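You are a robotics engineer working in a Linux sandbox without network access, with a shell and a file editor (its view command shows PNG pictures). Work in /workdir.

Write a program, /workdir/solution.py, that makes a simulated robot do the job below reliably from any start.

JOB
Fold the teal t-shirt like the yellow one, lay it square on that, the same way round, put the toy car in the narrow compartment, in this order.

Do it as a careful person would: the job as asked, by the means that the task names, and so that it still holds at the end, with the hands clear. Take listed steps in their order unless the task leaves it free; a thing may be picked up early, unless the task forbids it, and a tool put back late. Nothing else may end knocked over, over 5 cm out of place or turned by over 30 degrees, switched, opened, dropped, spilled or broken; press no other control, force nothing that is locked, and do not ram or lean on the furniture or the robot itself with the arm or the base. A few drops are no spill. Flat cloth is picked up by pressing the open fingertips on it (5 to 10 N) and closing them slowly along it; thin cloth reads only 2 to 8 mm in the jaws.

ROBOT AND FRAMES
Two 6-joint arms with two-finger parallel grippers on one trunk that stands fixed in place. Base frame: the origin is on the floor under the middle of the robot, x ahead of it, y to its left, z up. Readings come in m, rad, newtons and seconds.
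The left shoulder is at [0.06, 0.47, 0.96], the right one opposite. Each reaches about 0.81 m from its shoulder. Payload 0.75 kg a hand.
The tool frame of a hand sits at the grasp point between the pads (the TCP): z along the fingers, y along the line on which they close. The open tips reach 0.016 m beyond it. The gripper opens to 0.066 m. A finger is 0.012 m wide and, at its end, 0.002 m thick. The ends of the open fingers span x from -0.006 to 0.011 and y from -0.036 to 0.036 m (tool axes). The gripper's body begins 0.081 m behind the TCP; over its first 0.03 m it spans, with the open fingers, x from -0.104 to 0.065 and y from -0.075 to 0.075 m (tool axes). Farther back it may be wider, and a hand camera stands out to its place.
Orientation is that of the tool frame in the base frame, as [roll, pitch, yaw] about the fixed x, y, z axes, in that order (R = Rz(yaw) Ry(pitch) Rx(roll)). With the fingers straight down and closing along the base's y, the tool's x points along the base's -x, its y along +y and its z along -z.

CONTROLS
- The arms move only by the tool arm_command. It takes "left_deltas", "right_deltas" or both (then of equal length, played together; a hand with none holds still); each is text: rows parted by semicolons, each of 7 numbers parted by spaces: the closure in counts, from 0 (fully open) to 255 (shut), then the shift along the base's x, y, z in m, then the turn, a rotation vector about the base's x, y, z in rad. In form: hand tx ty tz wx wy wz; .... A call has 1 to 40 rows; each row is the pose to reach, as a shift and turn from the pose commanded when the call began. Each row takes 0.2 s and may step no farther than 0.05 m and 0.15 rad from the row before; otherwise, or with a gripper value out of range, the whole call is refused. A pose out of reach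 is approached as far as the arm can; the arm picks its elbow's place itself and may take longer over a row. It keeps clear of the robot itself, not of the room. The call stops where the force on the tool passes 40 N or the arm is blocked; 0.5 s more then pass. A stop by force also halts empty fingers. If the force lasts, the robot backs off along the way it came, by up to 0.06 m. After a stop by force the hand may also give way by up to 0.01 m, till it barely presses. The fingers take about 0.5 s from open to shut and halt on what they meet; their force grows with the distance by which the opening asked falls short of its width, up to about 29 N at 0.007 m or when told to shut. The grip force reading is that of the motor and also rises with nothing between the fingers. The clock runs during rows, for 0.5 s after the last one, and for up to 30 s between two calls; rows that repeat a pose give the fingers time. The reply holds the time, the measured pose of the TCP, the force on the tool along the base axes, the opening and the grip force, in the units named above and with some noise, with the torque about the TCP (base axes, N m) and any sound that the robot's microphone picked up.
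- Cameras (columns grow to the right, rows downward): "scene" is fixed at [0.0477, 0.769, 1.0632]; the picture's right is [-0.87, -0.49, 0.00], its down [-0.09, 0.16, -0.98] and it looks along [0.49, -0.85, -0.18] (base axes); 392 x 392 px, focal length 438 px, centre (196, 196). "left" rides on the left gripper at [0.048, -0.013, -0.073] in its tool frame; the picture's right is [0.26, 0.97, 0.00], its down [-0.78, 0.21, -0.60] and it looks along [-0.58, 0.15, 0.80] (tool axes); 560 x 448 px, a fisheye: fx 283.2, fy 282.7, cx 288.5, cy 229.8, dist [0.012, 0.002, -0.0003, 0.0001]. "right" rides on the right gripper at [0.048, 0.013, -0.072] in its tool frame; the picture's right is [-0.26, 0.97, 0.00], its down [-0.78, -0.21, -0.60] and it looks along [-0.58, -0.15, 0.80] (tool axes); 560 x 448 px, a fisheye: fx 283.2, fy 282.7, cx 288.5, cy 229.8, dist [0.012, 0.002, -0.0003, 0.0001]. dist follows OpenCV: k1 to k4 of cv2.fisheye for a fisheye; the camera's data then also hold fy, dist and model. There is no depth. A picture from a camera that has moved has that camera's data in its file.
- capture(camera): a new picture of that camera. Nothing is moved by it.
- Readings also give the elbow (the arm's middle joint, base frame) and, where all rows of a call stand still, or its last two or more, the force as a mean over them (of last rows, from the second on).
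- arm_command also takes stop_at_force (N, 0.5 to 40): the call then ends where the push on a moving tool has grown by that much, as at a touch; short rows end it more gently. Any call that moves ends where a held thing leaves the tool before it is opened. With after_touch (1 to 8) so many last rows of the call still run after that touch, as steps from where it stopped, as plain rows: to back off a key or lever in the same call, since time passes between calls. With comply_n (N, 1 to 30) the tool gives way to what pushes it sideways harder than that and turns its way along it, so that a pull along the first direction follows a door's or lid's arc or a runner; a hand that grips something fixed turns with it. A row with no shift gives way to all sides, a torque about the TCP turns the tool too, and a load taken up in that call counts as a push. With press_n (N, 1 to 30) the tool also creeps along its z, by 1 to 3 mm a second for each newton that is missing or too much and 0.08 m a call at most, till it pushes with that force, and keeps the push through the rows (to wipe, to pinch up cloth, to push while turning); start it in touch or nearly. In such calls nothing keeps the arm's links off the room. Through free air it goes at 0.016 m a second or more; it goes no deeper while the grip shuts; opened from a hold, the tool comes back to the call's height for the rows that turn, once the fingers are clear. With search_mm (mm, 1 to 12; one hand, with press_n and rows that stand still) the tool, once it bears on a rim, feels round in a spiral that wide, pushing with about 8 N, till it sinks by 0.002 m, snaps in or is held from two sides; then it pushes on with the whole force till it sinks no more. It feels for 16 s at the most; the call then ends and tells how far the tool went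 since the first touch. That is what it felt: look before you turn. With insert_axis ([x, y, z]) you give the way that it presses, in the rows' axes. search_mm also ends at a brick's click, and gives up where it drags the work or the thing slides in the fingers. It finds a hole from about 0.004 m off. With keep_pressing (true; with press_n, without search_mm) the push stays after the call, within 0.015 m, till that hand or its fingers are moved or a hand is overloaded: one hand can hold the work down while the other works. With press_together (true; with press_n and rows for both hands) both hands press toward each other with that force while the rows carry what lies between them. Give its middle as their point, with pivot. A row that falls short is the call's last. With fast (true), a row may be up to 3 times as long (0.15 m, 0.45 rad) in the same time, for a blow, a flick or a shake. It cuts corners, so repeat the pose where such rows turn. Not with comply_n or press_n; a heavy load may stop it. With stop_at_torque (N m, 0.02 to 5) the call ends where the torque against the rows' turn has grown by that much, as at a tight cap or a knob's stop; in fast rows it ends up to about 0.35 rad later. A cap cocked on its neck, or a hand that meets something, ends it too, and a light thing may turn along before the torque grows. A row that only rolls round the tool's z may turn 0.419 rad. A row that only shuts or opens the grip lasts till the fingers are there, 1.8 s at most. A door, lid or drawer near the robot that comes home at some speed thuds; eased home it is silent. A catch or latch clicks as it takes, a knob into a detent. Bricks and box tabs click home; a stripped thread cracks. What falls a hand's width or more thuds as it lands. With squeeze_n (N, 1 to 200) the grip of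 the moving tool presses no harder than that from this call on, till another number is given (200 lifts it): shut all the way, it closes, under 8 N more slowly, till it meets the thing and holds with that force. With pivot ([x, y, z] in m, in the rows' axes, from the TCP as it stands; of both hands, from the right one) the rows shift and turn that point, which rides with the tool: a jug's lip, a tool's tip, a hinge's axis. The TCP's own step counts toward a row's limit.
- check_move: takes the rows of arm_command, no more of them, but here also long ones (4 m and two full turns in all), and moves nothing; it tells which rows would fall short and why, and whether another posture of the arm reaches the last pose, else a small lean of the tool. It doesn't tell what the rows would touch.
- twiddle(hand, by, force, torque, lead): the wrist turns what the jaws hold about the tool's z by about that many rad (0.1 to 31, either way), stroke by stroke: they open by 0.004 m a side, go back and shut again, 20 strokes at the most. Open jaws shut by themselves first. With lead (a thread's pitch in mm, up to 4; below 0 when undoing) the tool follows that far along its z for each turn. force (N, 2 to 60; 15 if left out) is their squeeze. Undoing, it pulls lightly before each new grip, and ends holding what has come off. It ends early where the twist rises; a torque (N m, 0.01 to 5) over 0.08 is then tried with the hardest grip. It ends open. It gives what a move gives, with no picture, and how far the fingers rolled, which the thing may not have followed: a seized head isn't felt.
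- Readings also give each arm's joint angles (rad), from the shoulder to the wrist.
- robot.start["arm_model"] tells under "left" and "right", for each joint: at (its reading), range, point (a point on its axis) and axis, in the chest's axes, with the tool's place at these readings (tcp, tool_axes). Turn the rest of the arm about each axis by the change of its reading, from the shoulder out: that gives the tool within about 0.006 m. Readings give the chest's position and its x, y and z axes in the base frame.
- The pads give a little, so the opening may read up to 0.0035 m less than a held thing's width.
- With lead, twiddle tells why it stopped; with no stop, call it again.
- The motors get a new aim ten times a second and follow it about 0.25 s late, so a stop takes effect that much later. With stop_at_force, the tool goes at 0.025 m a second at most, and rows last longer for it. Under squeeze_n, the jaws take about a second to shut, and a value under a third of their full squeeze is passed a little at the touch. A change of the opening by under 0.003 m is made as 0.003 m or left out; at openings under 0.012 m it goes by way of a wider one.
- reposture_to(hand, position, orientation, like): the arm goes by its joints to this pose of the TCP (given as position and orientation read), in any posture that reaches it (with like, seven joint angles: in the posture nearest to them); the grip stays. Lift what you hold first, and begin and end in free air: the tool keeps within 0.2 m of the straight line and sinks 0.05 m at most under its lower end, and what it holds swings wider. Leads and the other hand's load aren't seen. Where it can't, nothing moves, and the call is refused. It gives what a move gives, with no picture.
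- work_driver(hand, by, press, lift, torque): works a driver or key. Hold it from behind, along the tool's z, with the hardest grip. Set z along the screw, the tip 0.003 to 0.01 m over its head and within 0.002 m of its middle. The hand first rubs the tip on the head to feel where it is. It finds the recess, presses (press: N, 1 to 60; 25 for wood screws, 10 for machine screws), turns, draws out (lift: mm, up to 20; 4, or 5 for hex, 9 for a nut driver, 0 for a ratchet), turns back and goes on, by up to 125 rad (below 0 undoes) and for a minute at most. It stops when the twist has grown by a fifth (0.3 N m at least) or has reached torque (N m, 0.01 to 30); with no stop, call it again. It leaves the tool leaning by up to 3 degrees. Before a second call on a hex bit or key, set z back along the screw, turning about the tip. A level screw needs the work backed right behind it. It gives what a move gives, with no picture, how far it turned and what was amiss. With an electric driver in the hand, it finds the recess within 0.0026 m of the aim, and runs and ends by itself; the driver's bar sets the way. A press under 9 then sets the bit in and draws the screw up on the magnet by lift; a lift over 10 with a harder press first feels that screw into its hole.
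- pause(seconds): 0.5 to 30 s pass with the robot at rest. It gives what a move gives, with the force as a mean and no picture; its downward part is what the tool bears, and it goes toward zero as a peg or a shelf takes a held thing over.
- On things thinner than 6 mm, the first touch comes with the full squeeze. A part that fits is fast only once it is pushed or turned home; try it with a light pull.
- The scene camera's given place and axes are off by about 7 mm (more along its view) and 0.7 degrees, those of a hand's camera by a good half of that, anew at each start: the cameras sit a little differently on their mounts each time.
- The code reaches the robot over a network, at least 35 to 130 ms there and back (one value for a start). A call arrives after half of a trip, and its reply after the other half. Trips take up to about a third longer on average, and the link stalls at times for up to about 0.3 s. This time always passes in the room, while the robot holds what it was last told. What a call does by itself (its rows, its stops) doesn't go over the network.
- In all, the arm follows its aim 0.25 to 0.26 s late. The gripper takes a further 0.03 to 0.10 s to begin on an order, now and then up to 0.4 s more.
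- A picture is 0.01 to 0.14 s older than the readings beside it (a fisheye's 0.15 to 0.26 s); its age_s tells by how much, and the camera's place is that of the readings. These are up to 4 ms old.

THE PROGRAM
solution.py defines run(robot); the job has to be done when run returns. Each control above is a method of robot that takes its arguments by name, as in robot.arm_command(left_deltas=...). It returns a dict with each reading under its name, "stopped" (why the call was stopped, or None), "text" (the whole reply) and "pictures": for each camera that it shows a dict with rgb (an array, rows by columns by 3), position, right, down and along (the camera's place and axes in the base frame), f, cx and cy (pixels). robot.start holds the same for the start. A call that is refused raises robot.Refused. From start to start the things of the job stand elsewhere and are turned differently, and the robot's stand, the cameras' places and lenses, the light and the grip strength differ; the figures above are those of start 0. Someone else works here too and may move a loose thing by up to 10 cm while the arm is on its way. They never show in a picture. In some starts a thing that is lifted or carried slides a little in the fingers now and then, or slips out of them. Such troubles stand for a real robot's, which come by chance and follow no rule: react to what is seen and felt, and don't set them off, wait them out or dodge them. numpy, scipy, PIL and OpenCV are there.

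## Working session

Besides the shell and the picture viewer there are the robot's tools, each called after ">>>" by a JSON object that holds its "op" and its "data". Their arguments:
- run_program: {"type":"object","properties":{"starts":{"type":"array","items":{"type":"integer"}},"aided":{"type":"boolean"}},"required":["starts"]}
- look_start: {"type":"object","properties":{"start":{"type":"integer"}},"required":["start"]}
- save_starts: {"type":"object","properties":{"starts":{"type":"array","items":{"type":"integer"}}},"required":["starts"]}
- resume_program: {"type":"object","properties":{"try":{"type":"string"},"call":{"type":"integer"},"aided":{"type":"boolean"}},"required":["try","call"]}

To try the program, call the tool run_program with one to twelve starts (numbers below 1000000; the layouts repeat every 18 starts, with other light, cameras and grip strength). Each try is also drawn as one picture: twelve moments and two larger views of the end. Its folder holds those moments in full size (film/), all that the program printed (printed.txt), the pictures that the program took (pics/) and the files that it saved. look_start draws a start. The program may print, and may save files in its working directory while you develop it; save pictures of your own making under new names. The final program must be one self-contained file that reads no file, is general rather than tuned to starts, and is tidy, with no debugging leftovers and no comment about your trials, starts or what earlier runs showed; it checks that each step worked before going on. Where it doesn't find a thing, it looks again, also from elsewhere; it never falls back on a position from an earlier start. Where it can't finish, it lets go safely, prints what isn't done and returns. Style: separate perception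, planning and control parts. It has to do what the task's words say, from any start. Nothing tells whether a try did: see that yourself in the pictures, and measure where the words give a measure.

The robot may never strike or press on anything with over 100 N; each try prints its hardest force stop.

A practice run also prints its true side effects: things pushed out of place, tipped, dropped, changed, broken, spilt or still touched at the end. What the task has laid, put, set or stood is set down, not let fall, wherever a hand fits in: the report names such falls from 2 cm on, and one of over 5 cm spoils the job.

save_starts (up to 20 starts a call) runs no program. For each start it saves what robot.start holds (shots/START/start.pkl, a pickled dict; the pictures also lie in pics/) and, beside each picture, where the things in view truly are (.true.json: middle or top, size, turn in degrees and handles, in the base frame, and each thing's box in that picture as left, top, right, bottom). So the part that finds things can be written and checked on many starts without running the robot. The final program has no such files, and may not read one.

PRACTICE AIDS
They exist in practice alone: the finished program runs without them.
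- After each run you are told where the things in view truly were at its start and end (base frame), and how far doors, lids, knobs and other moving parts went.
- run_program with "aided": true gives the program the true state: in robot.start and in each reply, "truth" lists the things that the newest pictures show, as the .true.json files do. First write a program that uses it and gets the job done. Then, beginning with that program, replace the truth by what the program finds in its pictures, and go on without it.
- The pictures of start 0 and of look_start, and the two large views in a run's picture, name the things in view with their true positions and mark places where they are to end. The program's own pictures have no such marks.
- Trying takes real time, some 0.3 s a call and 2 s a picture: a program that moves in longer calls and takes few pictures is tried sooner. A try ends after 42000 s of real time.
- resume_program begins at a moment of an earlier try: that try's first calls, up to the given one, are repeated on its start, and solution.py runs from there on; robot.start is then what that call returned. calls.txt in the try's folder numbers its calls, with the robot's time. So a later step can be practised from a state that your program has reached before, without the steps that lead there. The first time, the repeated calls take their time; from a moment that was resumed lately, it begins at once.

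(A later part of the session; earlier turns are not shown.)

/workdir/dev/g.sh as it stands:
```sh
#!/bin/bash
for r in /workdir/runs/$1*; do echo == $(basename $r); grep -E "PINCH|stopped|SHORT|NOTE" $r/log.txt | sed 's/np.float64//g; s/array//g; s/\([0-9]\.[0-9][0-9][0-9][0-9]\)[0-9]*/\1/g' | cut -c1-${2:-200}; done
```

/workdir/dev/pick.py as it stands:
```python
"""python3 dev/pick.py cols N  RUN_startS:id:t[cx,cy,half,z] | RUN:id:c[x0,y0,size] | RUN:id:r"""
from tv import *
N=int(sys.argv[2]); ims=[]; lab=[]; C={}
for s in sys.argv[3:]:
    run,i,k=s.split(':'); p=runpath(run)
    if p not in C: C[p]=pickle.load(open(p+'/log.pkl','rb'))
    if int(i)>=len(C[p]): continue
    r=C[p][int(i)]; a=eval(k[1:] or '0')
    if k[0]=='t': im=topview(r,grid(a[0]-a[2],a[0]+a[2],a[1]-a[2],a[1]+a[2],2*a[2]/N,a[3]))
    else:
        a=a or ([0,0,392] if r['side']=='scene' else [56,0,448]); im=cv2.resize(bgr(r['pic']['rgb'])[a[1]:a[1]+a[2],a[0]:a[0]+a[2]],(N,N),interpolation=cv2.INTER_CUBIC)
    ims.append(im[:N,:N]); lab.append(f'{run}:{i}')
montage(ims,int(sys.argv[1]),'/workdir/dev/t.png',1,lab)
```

>>> {"op": "run_program", "data": {"starts": [5,10,1,17], "aided": true}}

```text
start 5: the program ran to its end; ended at 489 s after 300 calls; force stops 0; side effects: none; picture: runs/051_start5/film.png
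truly, at the start (base frame, m): teal t-shirt middle [0.473, 0.407, 0.762], its own corners (two of the hem, then the upper outer ends) [[0.391, 0.378, 0.742], [0.49, 0.324, 0.741], [0.543, 0.353, 0.741], [0.358, 0.444, 0.741]], the middle of its top edge [0.533, 0.42, 0.742], 25% lying open; toy car middle [0.296, -0.196, 0.759], turned -85.0 degrees; narrow compartment top [0.411, -0.063, 0.77], turned -106.0 degrees; pink gift box middle [0.529, -0.096, 0.774], turned -106.0 degrees; folded yellow t-shirt middle [0.56, -0.104, 0.774], turned -106.0 degrees; folded white t-shirt middle [0.558, -0.105, 0.754], turned -106.0 degrees; spare roller sleeve middle [0.463, -0.395, 0.77], turned 90.0 degrees; small glue bottle middle [0.385, -0.42, 0.793], turned -90.0 degrees
truly, at the end (base frame, m): teal t-shirt middle [0.391, -0.19, 0.803], its own corners (two of the hem, then the upper outer ends) [[0.313, -0.08, 0.749], [0.428, -0.148, 0.793], [0.406, -0.231, 0.786], [0.377, -0.185, 0.792]], the middle of its top edge [0.513, -0.163, 0.788], 35% lying open; toy car middle [0.298, 0.023, 0.759], turned -58.0 degrees; narrow compartment top [0.284, -0.251, 0.77], turned -75.0 degrees; small glue bottle middle [0.385, -0.42, 0.793], turned -90.0 degrees; folded yellow t-shirt middle [0.433, -0.209, 0.774], turned -75.0 degrees; pink gift box middle [0.401, -0.219, 0.774], turned -75.0 degrees; spare roller sleeve middle [0.463, -0.395, 0.77], turned 90.0 degrees; folded white t-shirt middle [0.433, -0.206, 0.754], turned -75.0 degrees; small glue bottle middle [0.385, -0.492, 0.793], turned -70.0 degrees; spare roller sleeve middle [0.463, -0.458, 0.77], turned 90.0 degrees; round paste brush middle [0.296, -0.454, 0.757], turned 0.0 degrees; spare roller sleeve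 middle [0.463, -0.521, 0.77], turned 90.0 degrees; red nozzle cap middle [0.355, -0.56, 0.751], turned 90.0 degrees; red nozzle cap middle [0.4, -0.56, 0.751], turned 90.0 degrees; spare roller sleeve middle [0.463, -0.584, 0.77], turned 90.0 degrees
Trouble in check_pile: the box is not seen
Trouble in check_pile: the box is not seen
Trouble in check_pile: the box is not seen
Trouble in check_pile: the box is not seen
Trouble in check_pile: the box is not seen
Trouble in check_pile: the box is not seen
halted

start 10: the program ran to its end; ended at 525 s after 314 calls; force stops 7, the hardest at 40 N; side effects: none; picture: runs/051_start10/film.png
truly, at the start (base frame, m): teal t-shirt middle [0.591, 0.444, 0.762], its own corners (two of the hem, then the upper outer ends) [[0.507, 0.466, 0.742], [0.558, 0.366, 0.741], [0.618, 0.36, 0.741], [0.517, 0.539, 0.741]], the middle of its top edge [0.648, 0.422, 0.742], 25% lying open; toy car middle [0.399, -0.311, 0.759], turned 84.0 degrees; narrow compartment top [0.515, -0.22, 0.77], turned -82.0 degrees; pink gift box middle [0.635, -0.203, 0.774], turned -82.0 degrees; folded yellow t-shirt middle [0.668, -0.198, 0.774], turned -82.0 degrees; folded white t-shirt middle [0.668, -0.196, 0.754], turned -82.0 degrees; small glue bottle middle [0.485, -0.42, 0.793], turned -90.0 degrees
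truly, at the end (base frame, m): teal t-shirt middle [0.639, -0.197, 0.804], its own corners (two of the hem, then the upper outer ends) [[0.66, -0.169, 0.786], [0.69, -0.22, 0.786], [0.655, -0.219, 0.804], [0.629, -0.128, 0.786]], the middle of its top edge [0.733, -0.159, 0.786], 29% lying open; toy car middle [0.379, -0.007, 0.759], turned 89.0 degrees; narrow compartment top [0.509, -0.221, 0.77], turned -81.0 degrees; small glue bottle middle [0.485, -0.42, 0.793], turned -90.0 degrees; round paste brush middle [0.396, -0.454, 0.757], turned 0.0 degrees; small glue bottle middle [0.485, -0.492, 0.793], turned -70.0 degrees; spare roller sleeve middle [0.563, -0.395, 0.77], turned 90.0 degrees; pink gift box middle [0.629, -0.202, 0.774], turned -81.0 degrees; spare roller sleeve middle [0.563, -0.458, 0.77], turned 90.0 degrees; red nozzle cap middle [0.455, -0.56, 0.751], turned 90.0 degrees; folded yellow t-shirt middle [0.663, -0.195, 0.774], turned -81.0 degrees; red nozzle cap middle [0.5, -0.56, 0.751], turned 90.0 degrees
Trouble in stow_car: an arm is held up: right hand out of reach, approached as far as the arm can: row 1 (row 1: the arm would meet the other arm; short by 0.029 m and 0.122 rad)
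Trouble in stow_car: an arm is held up: right hand out of reach, approached as far as the arm can: row 1 (row 1: the arm would meet the other arm; short by 0.034 m and 0.122 rad)
Trouble in stow_car: an arm is held up: right hand out of reach, approached as far as the arm can: row 1 (row 1: the arm would meet the other arm; short by 0.033 m and 0.122 rad)
Trouble in stow_car: an arm is held up: right hand out of reach, approached as far as the arm can: row 1 (row 1: the arm would meet the other arm; short by 0.031 m and 0.122 rad)
Trouble in stow_car: an arm is held up: right hand out of reach, approached as far as the arm can: row 1 (row 1: the arm would meet the other arm; short by 0.031 m and 0.122 rad)
Trouble in stow_car: an arm is held up: right hand out of reach, approached as far as the arm can: row 1 (row 1: the arm would meet the other arm; short by 0.028 m and 0.122 rad)
halted

start 1: the program ran to its end; ended at 426 s after 241 calls; force stops 0; side effects: none; picture: runs/051_start1/film.png
truly, at the start (base frame, m): teal t-shirt middle [0.519, 0.275, 0.762], its own corners (two of the hem, then the upper outer ends) [[0.433, 0.266, 0.742], [0.516, 0.191, 0.741], [0.574, 0.207, 0.741], [0.415, 0.337, 0.741]], the middle of its top edge [0.58, 0.275, 0.742], 26% lying open; toy car middle [0.458, -0.415, 0.759], turned 60.0 degrees; narrow compartment top [0.62, -0.337, 0.77], turned -63.0 degrees; small glue bottle middle [0.485, -0.52, 0.793], turned -90.0 degrees; pink gift box middle [0.728, -0.281, 0.774], turned -63.0 degrees; spare roller sleeve middle [0.563, -0.495, 0.77], turned 90.0 degrees
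truly, at the end (base frame, m): teal t-shirt middle [0.741, -0.266, 0.801], its own corners (two of the hem, then the upper outer ends) [[0.75, -0.298, 0.787], [0.795, -0.265, 0.79], [0.74, -0.243, 0.786], [0.698, -0.229, 0.786]], the middle of its top edge [0.827, -0.206, 0.788], 30% lying open; toy car middle [0.622, -0.325, 0.789], turned 117.0 degrees; narrow compartment top [0.618, -0.332, 0.77], turned -61.0 degrees; pink gift box middle [0.724, -0.273, 0.774], turned -61.0 degrees; folded yellow t-shirt middle [0.755, -0.255, 0.774], turned -61.0 degrees; folded white t-shirt middle [0.754, -0.257, 0.754], turned -61.0 degrees; spare roller sleeve middle [0.563, -0.495, 0.77], turned 90.0 degrees; small glue bottle middle [0.485, -0.52, 0.793], turned -90.0 degrees; spare roller sleeve middle [0.563, -0.558, 0.77], turned 90.0 degrees; small glue bottle middle [0.485, -0.592, 0.793], turned -70.0 degrees; spare roller sleeve middle [0.563, -0.621, 0.77], turned 90.0 degrees; round paste brush middle [0.396, -0.554, 0.757], turned 0.0 degrees
Traceback (most recent call last):
  File "solution.py", line 1923, in run
    if step != 'tidy_up': job.work(getattr(job, step))
                          ~~~~~~~~^^^^^^^^^^^^^^^^^^^^
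  File "solution.py", line 1453, in work
    step = step()
  File "solution.py", line 1905, in g
    return f(job)
  File "solution.py", line 1718, in stow_car
    self.look_at_car()
    ~~~~~~~~~~~~~~~~^^
  File "solution.py", line 1520, in look_at_car
    for views in itertools.islice(self.views_of(place, 0.33), 2):
                 ~~~~~~~~~~~~~~~~^^^^^^^^^^^^^^^^^^^^^^^^^^^^^^^
  File "solution.py", line 1470, in views_of
    views += self.hands.look(hand)
             ~~~~~~~~~~~~~~~^^^^^^
  File "solution.py", line 1262, in look
    return [View(self.robot.capture(camera=h)["pictures"][h], self.arms[h], self.read[h]) for h in hands]
            ~~~~^^^^^^^^^^^^^^^^^^^^^^^^^^^^^^^^^^^^^^^^^^^^^^^^^^^^^^^^^^^^^^^^^^^^^^^^^
  File "solution.py", line 224, in __init__
    self.joints, self.load = arm.frames(q)[:2], arm.gravity_torque(q)
                             ~~~~~~~~~~^^^
  File "solution.py", line 109, in frames
    for point, axis, angle in zip(self.points, self.axes, q - self.q0):
                                                          ~~^~~~~~~~~
TypeError: unsupported operand type(s) for -: 'NoneType' and 'float'

start 17: the program ran to its end; ended at 413 s after 235 calls; force stops 0; side effects: none; picture: runs/051_start17/film.png
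truly, at the start (base frame, m): teal t-shirt middle [0.487, 0.161, 0.762], its own corners (two of the hem, then the upper outer ends) [[0.401, 0.156, 0.742], [0.48, 0.077, 0.741], [0.539, 0.09, 0.741], [0.387, 0.228, 0.741]], the middle of its top edge [0.548, 0.157, 0.742], 25% lying open; toy car middle [0.38, -0.346, 0.759], turned -87.0 degrees; narrow compartment top [0.488, -0.366, 0.77], turned -83.0 degrees; pink gift box middle [0.609, -0.352, 0.774], turned -83.0 degrees; folded yellow t-shirt middle [0.641, -0.347, 0.774], turned -83.0 degrees; folded white t-shirt middle [0.642, -0.345, 0.754], turned -83.0 degrees
truly, at the end (base frame, m): teal t-shirt middle [0.609, -0.332, 0.806], its own corners (two of the hem, then the upper outer ends) [[0.65, -0.27, 0.802], [0.621, -0.285, 0.786], [0.616, -0.388, 0.786], [0.586, -0.274, 0.816]], the middle of its top edge [0.713, -0.296, 0.787], 29% lying open; toy car middle [0.483, -0.368, 0.789], turned -82.0 degrees; narrow compartment top [0.483, -0.367, 0.77], turned -82.0 degrees; pink gift box middle [0.604, -0.35, 0.774], turned -82.0 degrees; folded yellow t-shirt middle [0.638, -0.344, 0.774], turned -82.0 degrees; folded white t-shirt middle [0.638, -0.341, 0.754], turned -82.0 degrees
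undone []
```

```bash
cd /workdir; grep -h CLOCK runs/051*/log.txt; dev/g.sh 051 150 | grep -vE "calibrate|find_shirt n=1|fit_pattern|find_compartment|find_pile" | cut -c6- | awk '!/find_box/ || NR%3==0' | head -250
```

```text
NOTE CLOCK 13:05:43 2
NOTE CLOCK 13:05:43 2
NOTE CLOCK 13:05:40 2
NOTE CLOCK 13:05:43 2
1_start1
CLOCK 13:05:43 2
STEP survey after call 0 t=0.0 real=0
find_car c=[ 0.457 -0.416] yaw=60 size=[0.074 0.041]
STEP spread after call 34 t=33.9 real=99
find_shirt n=2 shot=17 c=[0.519 0.266] yaw=28 size=[0.192 0.217] fill=0.71 star=None whole=True
corner_to_lift (([0.405, 0.328]), 80)
SHUT {'left': (0.0026, [0.415, 0.319, 0.739])}
hanging_ends ([[0.503, 0.11, 0.937], [0.5, 0.054, 0.937]], ([0.478, 0.118, 1.337]))
SHUT {'right': (0.0029, [0.509, 0.055, 0.926])}
SHUT {'left': (0.0026, [0.603, 0.182, 0.742])}
STEP fold_side after call 66 t=124.5 real=1240
find_shirt n=2 shot=22 c=[0.493 0.119] yaw=-6 size=[0.308 0.371] fill=0.74 star=None whole=False
find_shirt n=3 shot=23 c=[0.493 0.119] yaw=-6 size=[0.308 0.371] fill=0.74 star=None whole=False
find_shirt n=4 shot=24 c=[0.493 0.117] yaw=-6 size=[0.309 0.368] fill=0.74 star=None whole=False
find_shirt n=5 shot=25 c=[0.492 0.117] yaw=-6 size=[0.307 0.368] fill=0.74 star=None whole=True
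folded_edge [73 77 78 81 81 81 83 82 82 81 79 77 75 74 75 75]
SHUT {'left': (0.0031, [0.63, 0.213, 0.741])}
SHUT {'right': (0.002, [0.542, -0.049, 0.744])}
STEP fold_across after call 90 t=167.1 real=1490
find_shirt n=2 shot=27 c=[0.433 0.119] yaw=-1 size=[0.163 0.382] fill=0.87 star=None whole=True
STEP fold_across after call 100 t=189.0 real=1611
find_shirt n=2 shot=29 c=[0.545 0.139] yaw=-13 size=[0.376 0.16 ] fill=0.88 star=None whole=True
SCOOP {'left': (0.0064, [0.457, 0.211, 0.745]), 'right': (0.0033, [0.432, 0.109, 0.746])}
STOP 218.8 right hand out of reach, approached as far as the arm can: row 9 (row 9: joint 6 at its end (1 is at the shoulder); short by 0.018 m a
STEP lay_on_pile after call 113 t=218.8 real=1821
STOP 223.1 right hand out of reach, approached as far as the arm can: row 18 (row 18: the arm is stretched; short by 0.014 m and 0.105 rad)
find_shirt n=2 shot=33 c=[0.462 0.141] yaw=-0 size=[0.193 0.174] fill=0.85 star=[0.4511 0.1326] whole=True
box_for_laying c=[ 0.41 -0.22] yaw=20 size=[0.308 0.212]
find_car c=[ 0.457 -0.417] yaw=59 size=[0.074 0.041]
parking_place c=[ 0.462 -0.44 ] yaw=0 size=[0.074 0.041]
find_car c=[ 0.455 -0.417] yaw=59 size=[0.074 0.041]
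SHUT {'right': (0.0268, [0.455, -0.417, 0.753])}
find_car c=[ 0.46 -0.44] yaw=179 size=[0.074 0.041]
parking_place c=[ 0.462 -0.44 ] yaw=0 size=[0.074 0.041]
SHUT {'right': (0.0026, [0.592, -0.354, 0.793])}
STEP lay_on_pile after call 148 t=272.9 real=1902
find_shirt n=2 shot=40 c=[0.463 0.14 ] yaw=0 size=[0.195 0.173] fill=0.85 star=[0.452  0.1326] whole=True
box_for_laying c=[ 0.409 -0.224] yaw=20 size=[0.308 0.212]
SCOOP {'left': (0.0042, [0.494, 0.196, 0.758]), 'right': (0.0051, [0.5, 0.074, 0.755])}
STEP check_pile after call 168 t=312.5 real=2169
find_box c=[ 0.41  -0.222] yaw=20 size=[0.308 0.212]
find_shirt n=2 shot=44 c=[ 0.435 -0.214] yaw=21 size=[0.188 0.194] fill=0.85 star=[ 0.4336 -0.2302] whole=False
find_shirt n=3 shot=45 c=[ 0.435 -0.214] yaw=22 size=[0.188 0.195] fill=0.85 star=[ 0.4328 -0.2302] whole=False
find_shirt n=4 shot=46 c=[ 0.436 -0.214] yaw=22 size=[0.188 0.195] fill=0.85 star=[ 0.4321 -0.2304] whole=False
find_shirt n=5 shot=47 c=[ 0.434 -0.215] yaw=21 size=[0.191 0.195] fill=0.86 star=[ 0.4329 -0.2301] whole=False
STEP stow_car after call 189 t=339.4 real=2209
find_box c=[ 0.41  -0.222] yaw=21 size=[0.309 0.212]
SHUT {'right': (0.0026, [0.265, -0.28, 0.796])}
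find_car c=[ 0.459 -0.44 ] yaw=-179 size=[0.074 0.041]
find_car c=[ 0.459 -0.439] yaw=2 size=[0.074 0.041]
SHUT {'right': (0.0398, [0.457, -0.439, 0.755])}
STEP stow_car after call 220 t=394.4 real=2355
SHUT {'right': (0.0026, [0.576, -0.361, 0.792])}
find_box c=[ 0.724 -0.272] yaw=29 size=[0.302 0.213]
PRINT Traceback (most recent call last):
1_start10
CLOCK 13:05:43 2
STEP survey after call 0 t=0.0 real=0
find_car c=[ 0.399 -0.313] yaw=83 size=[0.074 0.041]
find_box c=[ 0.635 -0.205] yaw=8 size=[0.31  0.216]
STEP spread after call 34 t=34.6 real=88
find_shirt n=2 shot=17 c=[0.589 0.441] yaw=8 size=[0.192 0.217] fill=0.71 star=None whole=True
find_car c=[ 0.399 -0.313] yaw=84 size=[0.074 0.041]
parking_place c=[ 0.398 -0.304] yaw=0 size=[0.074 0.041]
SHUT {'right': (0.0026, [0.479, -0.226, 0.784])}
find_shirt n=2 shot=24 c=[0.589 0.441] yaw=8 size=[0.192 0.217] fill=0.72 star=None whole=True
corner_to_lift (([0.504, 0.538]), 80)
SHUT {'left': (0.0029, [0.513, 0.525, 0.741])}
hanging_ends ([[0.49, 0.11, 0.924], [0.492, 0.046, 0.928]], ([0.475, 0.119, 1.336]))
SHUT {'right': (0.0021, [0.499, 0.048, 0.916])}
SHUT {'left': (0.0027, [0.599, 0.191, 0.742])}
STEP fold_side after call 93 t=166.5 real=1310
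find_shirt n=2 shot=29 c=[0.487 0.122] yaw=-7 size=[0.297 0.36 ] fill=0.75 star=None whole=True
folded_edge [74 77 77 78 76 76 72 69 73 77 77 77 75 76 74 72]
SHUT {'left': (0.0032, [0.623, 0.2, 0.742])}
SHUT {'right': (0.0024, [0.546, -0.044, 0.746])}
STEP fold_across after call 108 t=197.1 real=1568
find_shirt n=2 shot=31 c=[0.431 0.12 ] yaw=-2 size=[0.158 0.37 ] fill=0.88 star=None whole=True
STEP fold_across after call 118 t=219.6 real=1704
find_shirt n=2 shot=33 c=[0.553 0.134] yaw=-9 size=[0.365 0.158] fill=0.87 star=None whole=True
SCOOP {'left': (0.007, [0.463, 0.198, 0.747]), 'right': (0.0072, [0.447, 0.095, 0.746])}
STEP lay_on_pile after call 131 t=249.4 real=1931
find_shirt n=2 shot=37 c=[0.468 0.128] yaw=-1 size=[0.188 0.195] fill=0.84 star=[0.4555 0.1199] whole=True
box_for_laying c=[ 0.4  -0.22] yaw=10 size=[0.31  0.216]
find_car c=[ 0.4   -0.313] yaw=84 size=[0.074 0.041]
parking_place c=[ 0.382 -0.016] yaw=90 size=[0.074 0.041]
find_car c=[ 0.399 -0.318] yaw=83 size=[0.074 0.041]
SHUT {'right': (0.0398, [0.399, -0.316, 0.754])}
find_car c=[ 0.381 -0.005] yaw=90 size=[0.074 0.041]
parking_place c=[ 0.382 -0.016] yaw=90 size=[0.074 0.041]
SHUT {'right': (0.0026, [0.475, -0.239, 0.785])}
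STEP lay_on_pile after call 165 t=306.1 real=2029
find_box c=[ 0.397 -0.223] yaw=9 size=[0.307 0.212]
find_shirt n=2 shot=44 c=[0.468 0.129] yaw=-2 size=[0.188 0.196] fill=0.85 star=[0.4559 0.1202] whole=True
box_for_laying c=[ 0.397 -0.223] yaw=9 size=[0.31  0.216]
SCOOP {'left': (0.0062, [0.502, 0.198, 0.75]), 'right': (0.005, [0.499, 0.058, 0.753])}
STEP check_pile after call 185 t=346.3 real=2388
find_shirt n=2 shot=48 c=[ 0.415 -0.221] yaw=7 size=[0.186 0.201] fill=0.83 star=[ 0.4086 -0.2251] whole=False
find_shirt n=3 shot=49 c=[ 0.415 -0.221] yaw=6 size=[0.188 0.199] fill=0.83 star=[ 0.4091 -0.2246] whole=False
find_shirt n=4 shot=50 c=[ 0.415 -0.219] yaw=6 size=[0.188 0.195] fill=0.85 star=[ 0.4085 -0.2249] whole=False
find_shirt n=5 shot=51 c=[ 0.412 -0.221] yaw=6 size=[0.194 0.198] fill=0.81 star=[ 0.4087 -0.2244] whole=False
STEP stow_car after call 206 t=373.2 real=2430
SHUT {'right': (0.0026, [0.241, -0.244, 0.789])}
find_car c=[ 0.381 -0.005] yaw=90 size=[0.074 0.041]
STOP 408.6 stopped in row 7 (right hand): the force on the tool passed its limit at 40 N (the readings are from after the stop) (hand on the othe
STOP 409.8 right hand out of reach, approached as far as the arm can: row 3 (row 3: the arm would meet the other arm; short by 0.023 m and 0.105 
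STOP 410.7 right hand out of reach, approached as far as the arm can: row 1 (row 1: the arm would meet the other arm; short by 0.029 m and 0.122 
PRINT Trouble in stow_car: an arm is held up: right hand out of reach, approached as far as the arm can: row 1 (row 1: the arm would meet the oth
STEP stow_car after call 234 t=417.0 real=2530
find_car c=[ 0.381 -0.005] yaw=89 size=[0.074 0.041]
STOP 430.4 stopped in row 7 (right hand): the force on the tool passed its limit at 40 N (the readings are from after the stop) (hand on the othe
STOP 431.4 right hand out of reach, approached as far as the arm can: row 2 (row 2: the arm would meet the other arm; short by 0.013 m and 0.052 
STOP 432.3 right hand out of reach, approached as far as the arm can: row 1 (row 1: the arm would meet the other arm; short by 0.034 m and 0.122 
PRINT Trouble in stow_car: an arm is held up: right hand out of reach, approached as far as the arm can: row 1 (row 1: the arm would meet the oth
STEP stow_car after call 250 t=438.4 real=2560
find_box c=[ 0.628 -0.204] yaw=9 size=[0.305 0.212]
find_car c=[ 0.381 -0.005] yaw=89 size=[0.074 0.041]
STOP 452.0 stopped in row 7 (right hand): the force on the tool passed its limit at 40 N (the readings are from after the stop) (hand on the othe
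STOP 453.1 right hand out of reach, approached as far as the arm can: row 2 (row 2: the arm would meet the other arm; short by 0.016 m and 0.07 r
STOP 454.0 right hand out of reach, approached as far as the arm can: row 1 (row 1: the arm would meet the other arm; short by 0.033 m and 0.122 
PRINT Trouble in stow_car: an arm is held up: right hand out of reach, approached as far as the arm can: row 1 (row 1: the arm would meet the oth
STEP stow_car after call 266 t=460.2 real=2588
find_car c=[ 0.381 -0.006] yaw=87 size=[0.074 0.041]
STOP 473.6 stopped in row 6 (right hand): the force on the tool passed its limit at 40 N (the readings are from after the stop) (hand on the othe
STOP 474.6 right hand out of reach, approached as far as the arm can: row 2 (row 2: the arm would meet the other arm; short by 0.012 m and 0.052 
STOP 475.5 right hand out of reach, approached as far as the arm can: row 1 (row 1: the arm would meet the other arm; short by 0.031 m and 0.122 
PRINT Trouble in stow_car: an arm is held up: right hand out of reach, approached as far as the arm can: row 1 (row 1: the arm would meet the oth
STOP 476.6 stopped in row 2 (left hand): the force on the tool passed its limit at 40 N (the readings are from after the stop) (hand on the other
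STEP stow_car after call 282 t=481.7 real=2617
find_box c=[ 0.628 -0.204] yaw=9 size=[0.305 0.212]
find_car c=[ 0.381 -0.005] yaw=88 size=[0.074 0.041]
STOP 495.1 stopped in row 7 (right hand): the force on the tool passed its limit at 40 N (the readings are from after the stop) (hand on the othe
STOP 496.1 right hand out of reach, approached as far as the arm can: row 2 (row 2: the arm would meet the other arm; short by 0.013 m and 0.052 
STOP 497.0 right hand out of reach, approached as far as the arm can: row 1 (row 1: the arm would meet the other arm; short by 0.031 m and 0.122 
PRINT Trouble in stow_car: an arm is held up: right hand out of reach, approached as far as the arm can: row 1 (row 1: the arm would meet the oth
STEP stow_car after call 298 t=503.1 real=2646
find_car c=[ 0.381 -0.005] yaw=89 size=[0.074 0.041]
STOP 516.6 stopped in row 7 (right hand): the force on the tool passed its limit at 40 N (the readings are from after the stop) (hand on the othe
STOP 517.7 right hand out of reach, approached as far as the arm can: row 2 (row 2: the arm would meet the other arm; short by 0.01 m and 0.035 r
STOP 518.5 right hand out of reach, approached as far as the arm can: row 1 (row 1: the arm would meet the other arm; short by 0.028 m and 0.122 
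PRINT Trouble in stow_car: an arm is held up: right hand out of reach, approached as far as the arm can: row 1 (row 1: the arm would meet the oth
STEP stow_car after call 314 t=524.8 real=2674
PRINT halted
1_start17
CLOCK 13:05:40 2
STEP survey after call 0 t=0.0 real=0
find_car c=[ 0.378 -0.35 ] yaw=92 size=[0.074 0.041]
STEP spread after call 34 t=33.3 real=96
find_shirt n=2 shot=17 c=[0.491 0.158] yaw=25 size=[0.192 0.216] fill=0.71 star=None whole=True
corner_to_lift (([0.379, 0.223]), 80)
SHUT {'left': (0.0039, [0.39, 0.212, 0.741])}
hanging_ends ([[0.421, 0.102, 0.931], [0.425, 0.025, 0.931]], ([0.42 , 0.101, 1.339]))
SHUT {'right': (0.0027, [0.432, 0.029, 0.922])}
SHUT {'left': (0.0036, [0.556, 0.111, 0.741])}
STEP fold_side after call 66 t=126.4 real=1245
find_shirt n=2 shot=22 c=[0.435 0.119] yaw=-2 size=[0.279 0.389] fill=0.79 star=None whole=False
find_shirt n=3 shot=23 c=[0.435 0.118] yaw=-2 size=[0.279 0.39 ] fill=0.79 star=None whole=False
find_shirt n=4 shot=24 c=[0.433 0.118] yaw=-1 size=[0.276 0.39 ] fill=0.80 star=None whole=False
find_shirt n=5 shot=25 c=[0.434 0.119] yaw=-2 size=[0.277 0.389] fill=0.79 star=None whole=True
folded_edge [72 78 81 83 84 86 86 87 87 87 86 86 86 85 85 85]
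SHUT {'left': (0.0021, [0.561, 0.201, 0.742])}
SHUT {'right': (0.0, [0.506, -0.058, 0.745])}
SHUT {'right': (0.0042, [0.502, -0.055, 0.744])}
STEP fold_across after call 95 t=175.2 real=1622
find_shirt n=2 shot=27 c=[0.379 0.108] yaw=-5 size=[0.165 0.378] fill=0.83 star=None whole=True
STEP fold_across after call 105 t=196.8 real=1729
find_shirt n=2 shot=29 c=[0.494 0.132] yaw=-8 size=[0.378 0.166] fill=0.83 star=None whole=True
SCOOP {'left': (0.0048, [0.398, 0.2, 0.749]), 'right': (0.0051, [0.382, 0.086, 0.75])}
STEP lay_on_pile after call 118 t=225.6 real=1932
find_box c=[ 0.607 -0.356] yaw=7 size=[0.31  0.215]
find_shirt n=2 shot=33 c=[0.462 0.13 ] yaw=-5 size=[0.195 0.191] fill=0.85 star=[0.44   0.1373] whole=True
box_for_laying c=[ 0.405 -0.23 ] yaw=20 size=[0.31  0.215]
find_car c=[ 0.379 -0.349] yaw=91 size=[0.074 0.041]
parking_place c=[ 0.34 -0.48] yaw=120 size=[0.074 0.041]
find_car c=[ 0.377 -0.352] yaw=92 size=[0.074 0.041]
SHUT {'right': (0.0267, [0.375, -0.351, 0.754])}
find_car c=[ 0.339 -0.482] yaw=120 size=[0.074 0.041]
parking_place c=[ 0.34  -0.484] yaw=120 size=[0.074 0.041]
SHUT {'right': (0.0027, [0.452, -0.373, 0.786])}
STEP lay_on_pile after call 152 t=283.2 real=2021
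find_shirt n=2 shot=40 c=[0.462 0.131] yaw=-3 size=[0.194 0.191] fill=0.85 star=[0.4397 0.1377] whole=True
box_for_laying c=[ 0.407 -0.234] yaw=19 size=[0.31  0.215]
SCOOP {'left': (0.0078, [0.503, 0.194, 0.747]), 'right': (0.0036, [0.495, 0.059, 0.75])}
STEP check_pile after call 172 t=322.2 real=2334
find_shirt n=2 shot=44 c=[ 0.427 -0.224] yaw=23 size=[0.188 0.198] fill=0.85 star=[ 0.4039 -0.2238] whole=False
find_shirt n=3 shot=45 c=[ 0.428 -0.224] yaw=24 size=[0.188 0.199] fill=0.85 star=[ 0.4036 -0.2246] whole=False
find_shirt n=4 shot=46 c=[ 0.428 -0.223] yaw=25 size=[0.19  0.199] fill=0.85 star=[ 0.4022 -0.2253] whole=False
find_shirt n=5 shot=47 c=[ 0.428 -0.226] yaw=18 size=[0.193 0.197] fill=0.85 star=[ 0.4035 -0.2253] whole=True
STEP stow_car after call 193 t=348.7 real=2377
SHUT {'right': (0.0027, [0.258, -0.285, 0.787])}
find_box c=[ 0.605 -0.353] yaw=8 size=[0.31  0.214]
find_car c=[ 0.34  -0.482] yaw=120 size=[0.074 0.041]
find_car c=[ 0.341 -0.481] yaw=118 size=[0.074 0.041]
SHUT {'right': (0.0267, [0.34, -0.483, 0.752])}
STEP stow_car after call 224 t=399.9 real=2517
find_car c=[ 0.489 -0.374] yaw=98 size=[0.074 0.041]
find_car c=[ 0.482 -0.37 ] yaw=98 size=[0.074 0.041]
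STEP tidy_up after call 233 t=410.6 real=2532
PRINT undone []
1_start5
CLOCK 13:05:43 2
STEP survey after call 0 t=0.0 real=0
find_car c=[ 0.298 -0.196] yaw=95 size=[0.074 0.041]
STEP spread after call 34 t=34.6 real=99
find_shirt n=2 shot=17 c=[0.475 0.403] yaw=40 size=[0.193 0.213] fill=0.71 star=None whole=True
find_car c=[ 0.299 -0.192] yaw=95 size=[0.074 0.041]
parking_place c=[ 0.296 -0.192] yaw=90 size=[0.074 0.041]
SHUT {'right': (0.0026, [0.378, -0.053, 0.784])}
find_box c=[ 0.535 -0.233] yaw=1 size=[0.309 0.213]
find_shirt n=2 shot=24 c=[0.475 0.402] yaw=40 size=[0.192 0.213] fill=0.71 star=None whole=True
corner_to_lift (([0.351, 0.436]), 82)
SHUT {'left': (0.0029, [0.365, 0.434, 0.743])}
hanging_ends ([[0.422, 0.055, 0.941], [0.417, 0.121, 0.945]], ([0.418, 0.119, 1.337]))
SHUT {'right': (0.0022, [0.43, 0.058, 0.93])}
SHUT {'left': (0.0026, [0.523, 0.185, 0.743])}
STEP fold_side after call 93 t=167.7 real=1389
find_shirt n=2 shot=29 c=[0.405 0.121] yaw=-6 size=[0.305 0.373] fill=0.72 star=None whole=True
folded_edge [64 70 72 74 76 74 73 72 72 70 70 71 73 73 73 75]
SHUT {'left': (0.0058, [0.543, 0.215, 0.742])}
SHUT {'right': (0.0026, [0.458, -0.056, 0.742])}
STEP fold_across after call 108 t=202.5 real=1687
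find_shirt n=2 shot=31 c=[0.346 0.116] yaw=0 size=[0.16 0.38] fill=0.90 star=None whole=True
STEP fold_across after call 118 t=224.2 real=1802
find_shirt n=2 shot=33 c=[0.451 0.14 ] yaw=-11 size=[0.373 0.161] fill=0.89 star=None whole=True
SCOOP {'left': (0.0054, [0.36, 0.214, 0.749]), 'right': (0.0083, [0.339, 0.107, 0.749])}
STOP 253.3 right hand out of reach, approached as far as the arm can: row 9 (row 9: joint 6 at its end (1 is at the shoulder); short by 0.019 m a
STEP lay_on_pile after call 131 t=253.3 real=1999
STOP 258.3 right hand out of reach, approached as far as the arm can: row 21 (row 21: the arm is stretched; short by 0.011 m and 0.105 rad)
find_shirt n=2 shot=37 c=[0.465 0.132] yaw=4 size=[0.198 0.187] fill=0.87 star=[0.4542 0.1311] whole=True
box_for_laying c=[ 0.405 -0.22 ] yaw=15 size=[0.312 0.211]
find_car c=[ 0.299 -0.192] yaw=95 size=[0.074 0.041]
parking_place c=[0.296 0.02 ] yaw=120 size=[0.074 0.041]
find_car c=[ 0.296 -0.194] yaw=94 size=[0.074 0.041]
SHUT {'right': (0.0397, [0.297, -0.197, 0.754])}
find_car c=[0.302 0.029] yaw=122 size=[0.074 0.041]
parking_place c=[0.3   0.028] yaw=120 size=[0.074 0.041]
SHUT {'right': (0.0026, [0.376, -0.24, 0.793])}
STEP lay_on_pile after call 166 t=308.8 real=2094
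find_shirt n=2 shot=44 c=[0.467 0.132] yaw=4 size=[0.197 0.187] fill=0.87 star=[0.453  0.1301] whole=True
box_for_laying c=[ 0.403 -0.221] yaw=15 size=[0.312 0.211]
SCOOP {'left': (0.0061, [0.495, 0.201, 0.762]), 'right': (0.0035, [0.507, 0.065, 0.753])}
STEP check_pile after call 186 t=350.0 real=2391
find_box c=[ 0.399 -0.202] yaw=15 size=[0.311 0.249]
find_box c=[ 0.399 -0.201] yaw=15 size=[0.307 0.249]
PRINT Trouble in check_pile: the box is not seen
STEP check_pile after call 205 t=375.3 real=2426
find_box c=[ 0.399 -0.202] yaw=15 size=[0.311 0.249]
find_box c=[ 0.398 -0.201] yaw=15 size=[0.309 0.249]
PRINT Trouble in check_pile: the box is not seen
```

```bash
cd /workdir; python3 dev/pick.py 4 400 '051_start1:27:t[0.433,0.12,0.22,0.748]' '051_start10:31:t[0.431,0.12,0.22,0.748]' '051_start17:27:t[0.38,0.11,0.22,0.748]' '051_start5:31:t[0.35,0.12,0.22,0.748]' '051_start1:40:t[0.463,0.135,0.15,0.758]' '051_start10:44:t[0.463,0.135,0.15,0.758]' '051_start17:40:t[0.463,0.135,0.15,0.758]' '051_start5:44:t[0.463,0.135,0.15,0.758]' '051_start1:47:t[0.42,-0.21,0.18,0.8]' '051_start10:51:t[0.42,-0.21,0.18,0.8]' '051_start17:47:t[0.42,-0.21,0.18,0.8]' '051_start5:49:t[0.42,-0.21,0.18,0.8]'
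```

```text
(no output)
```

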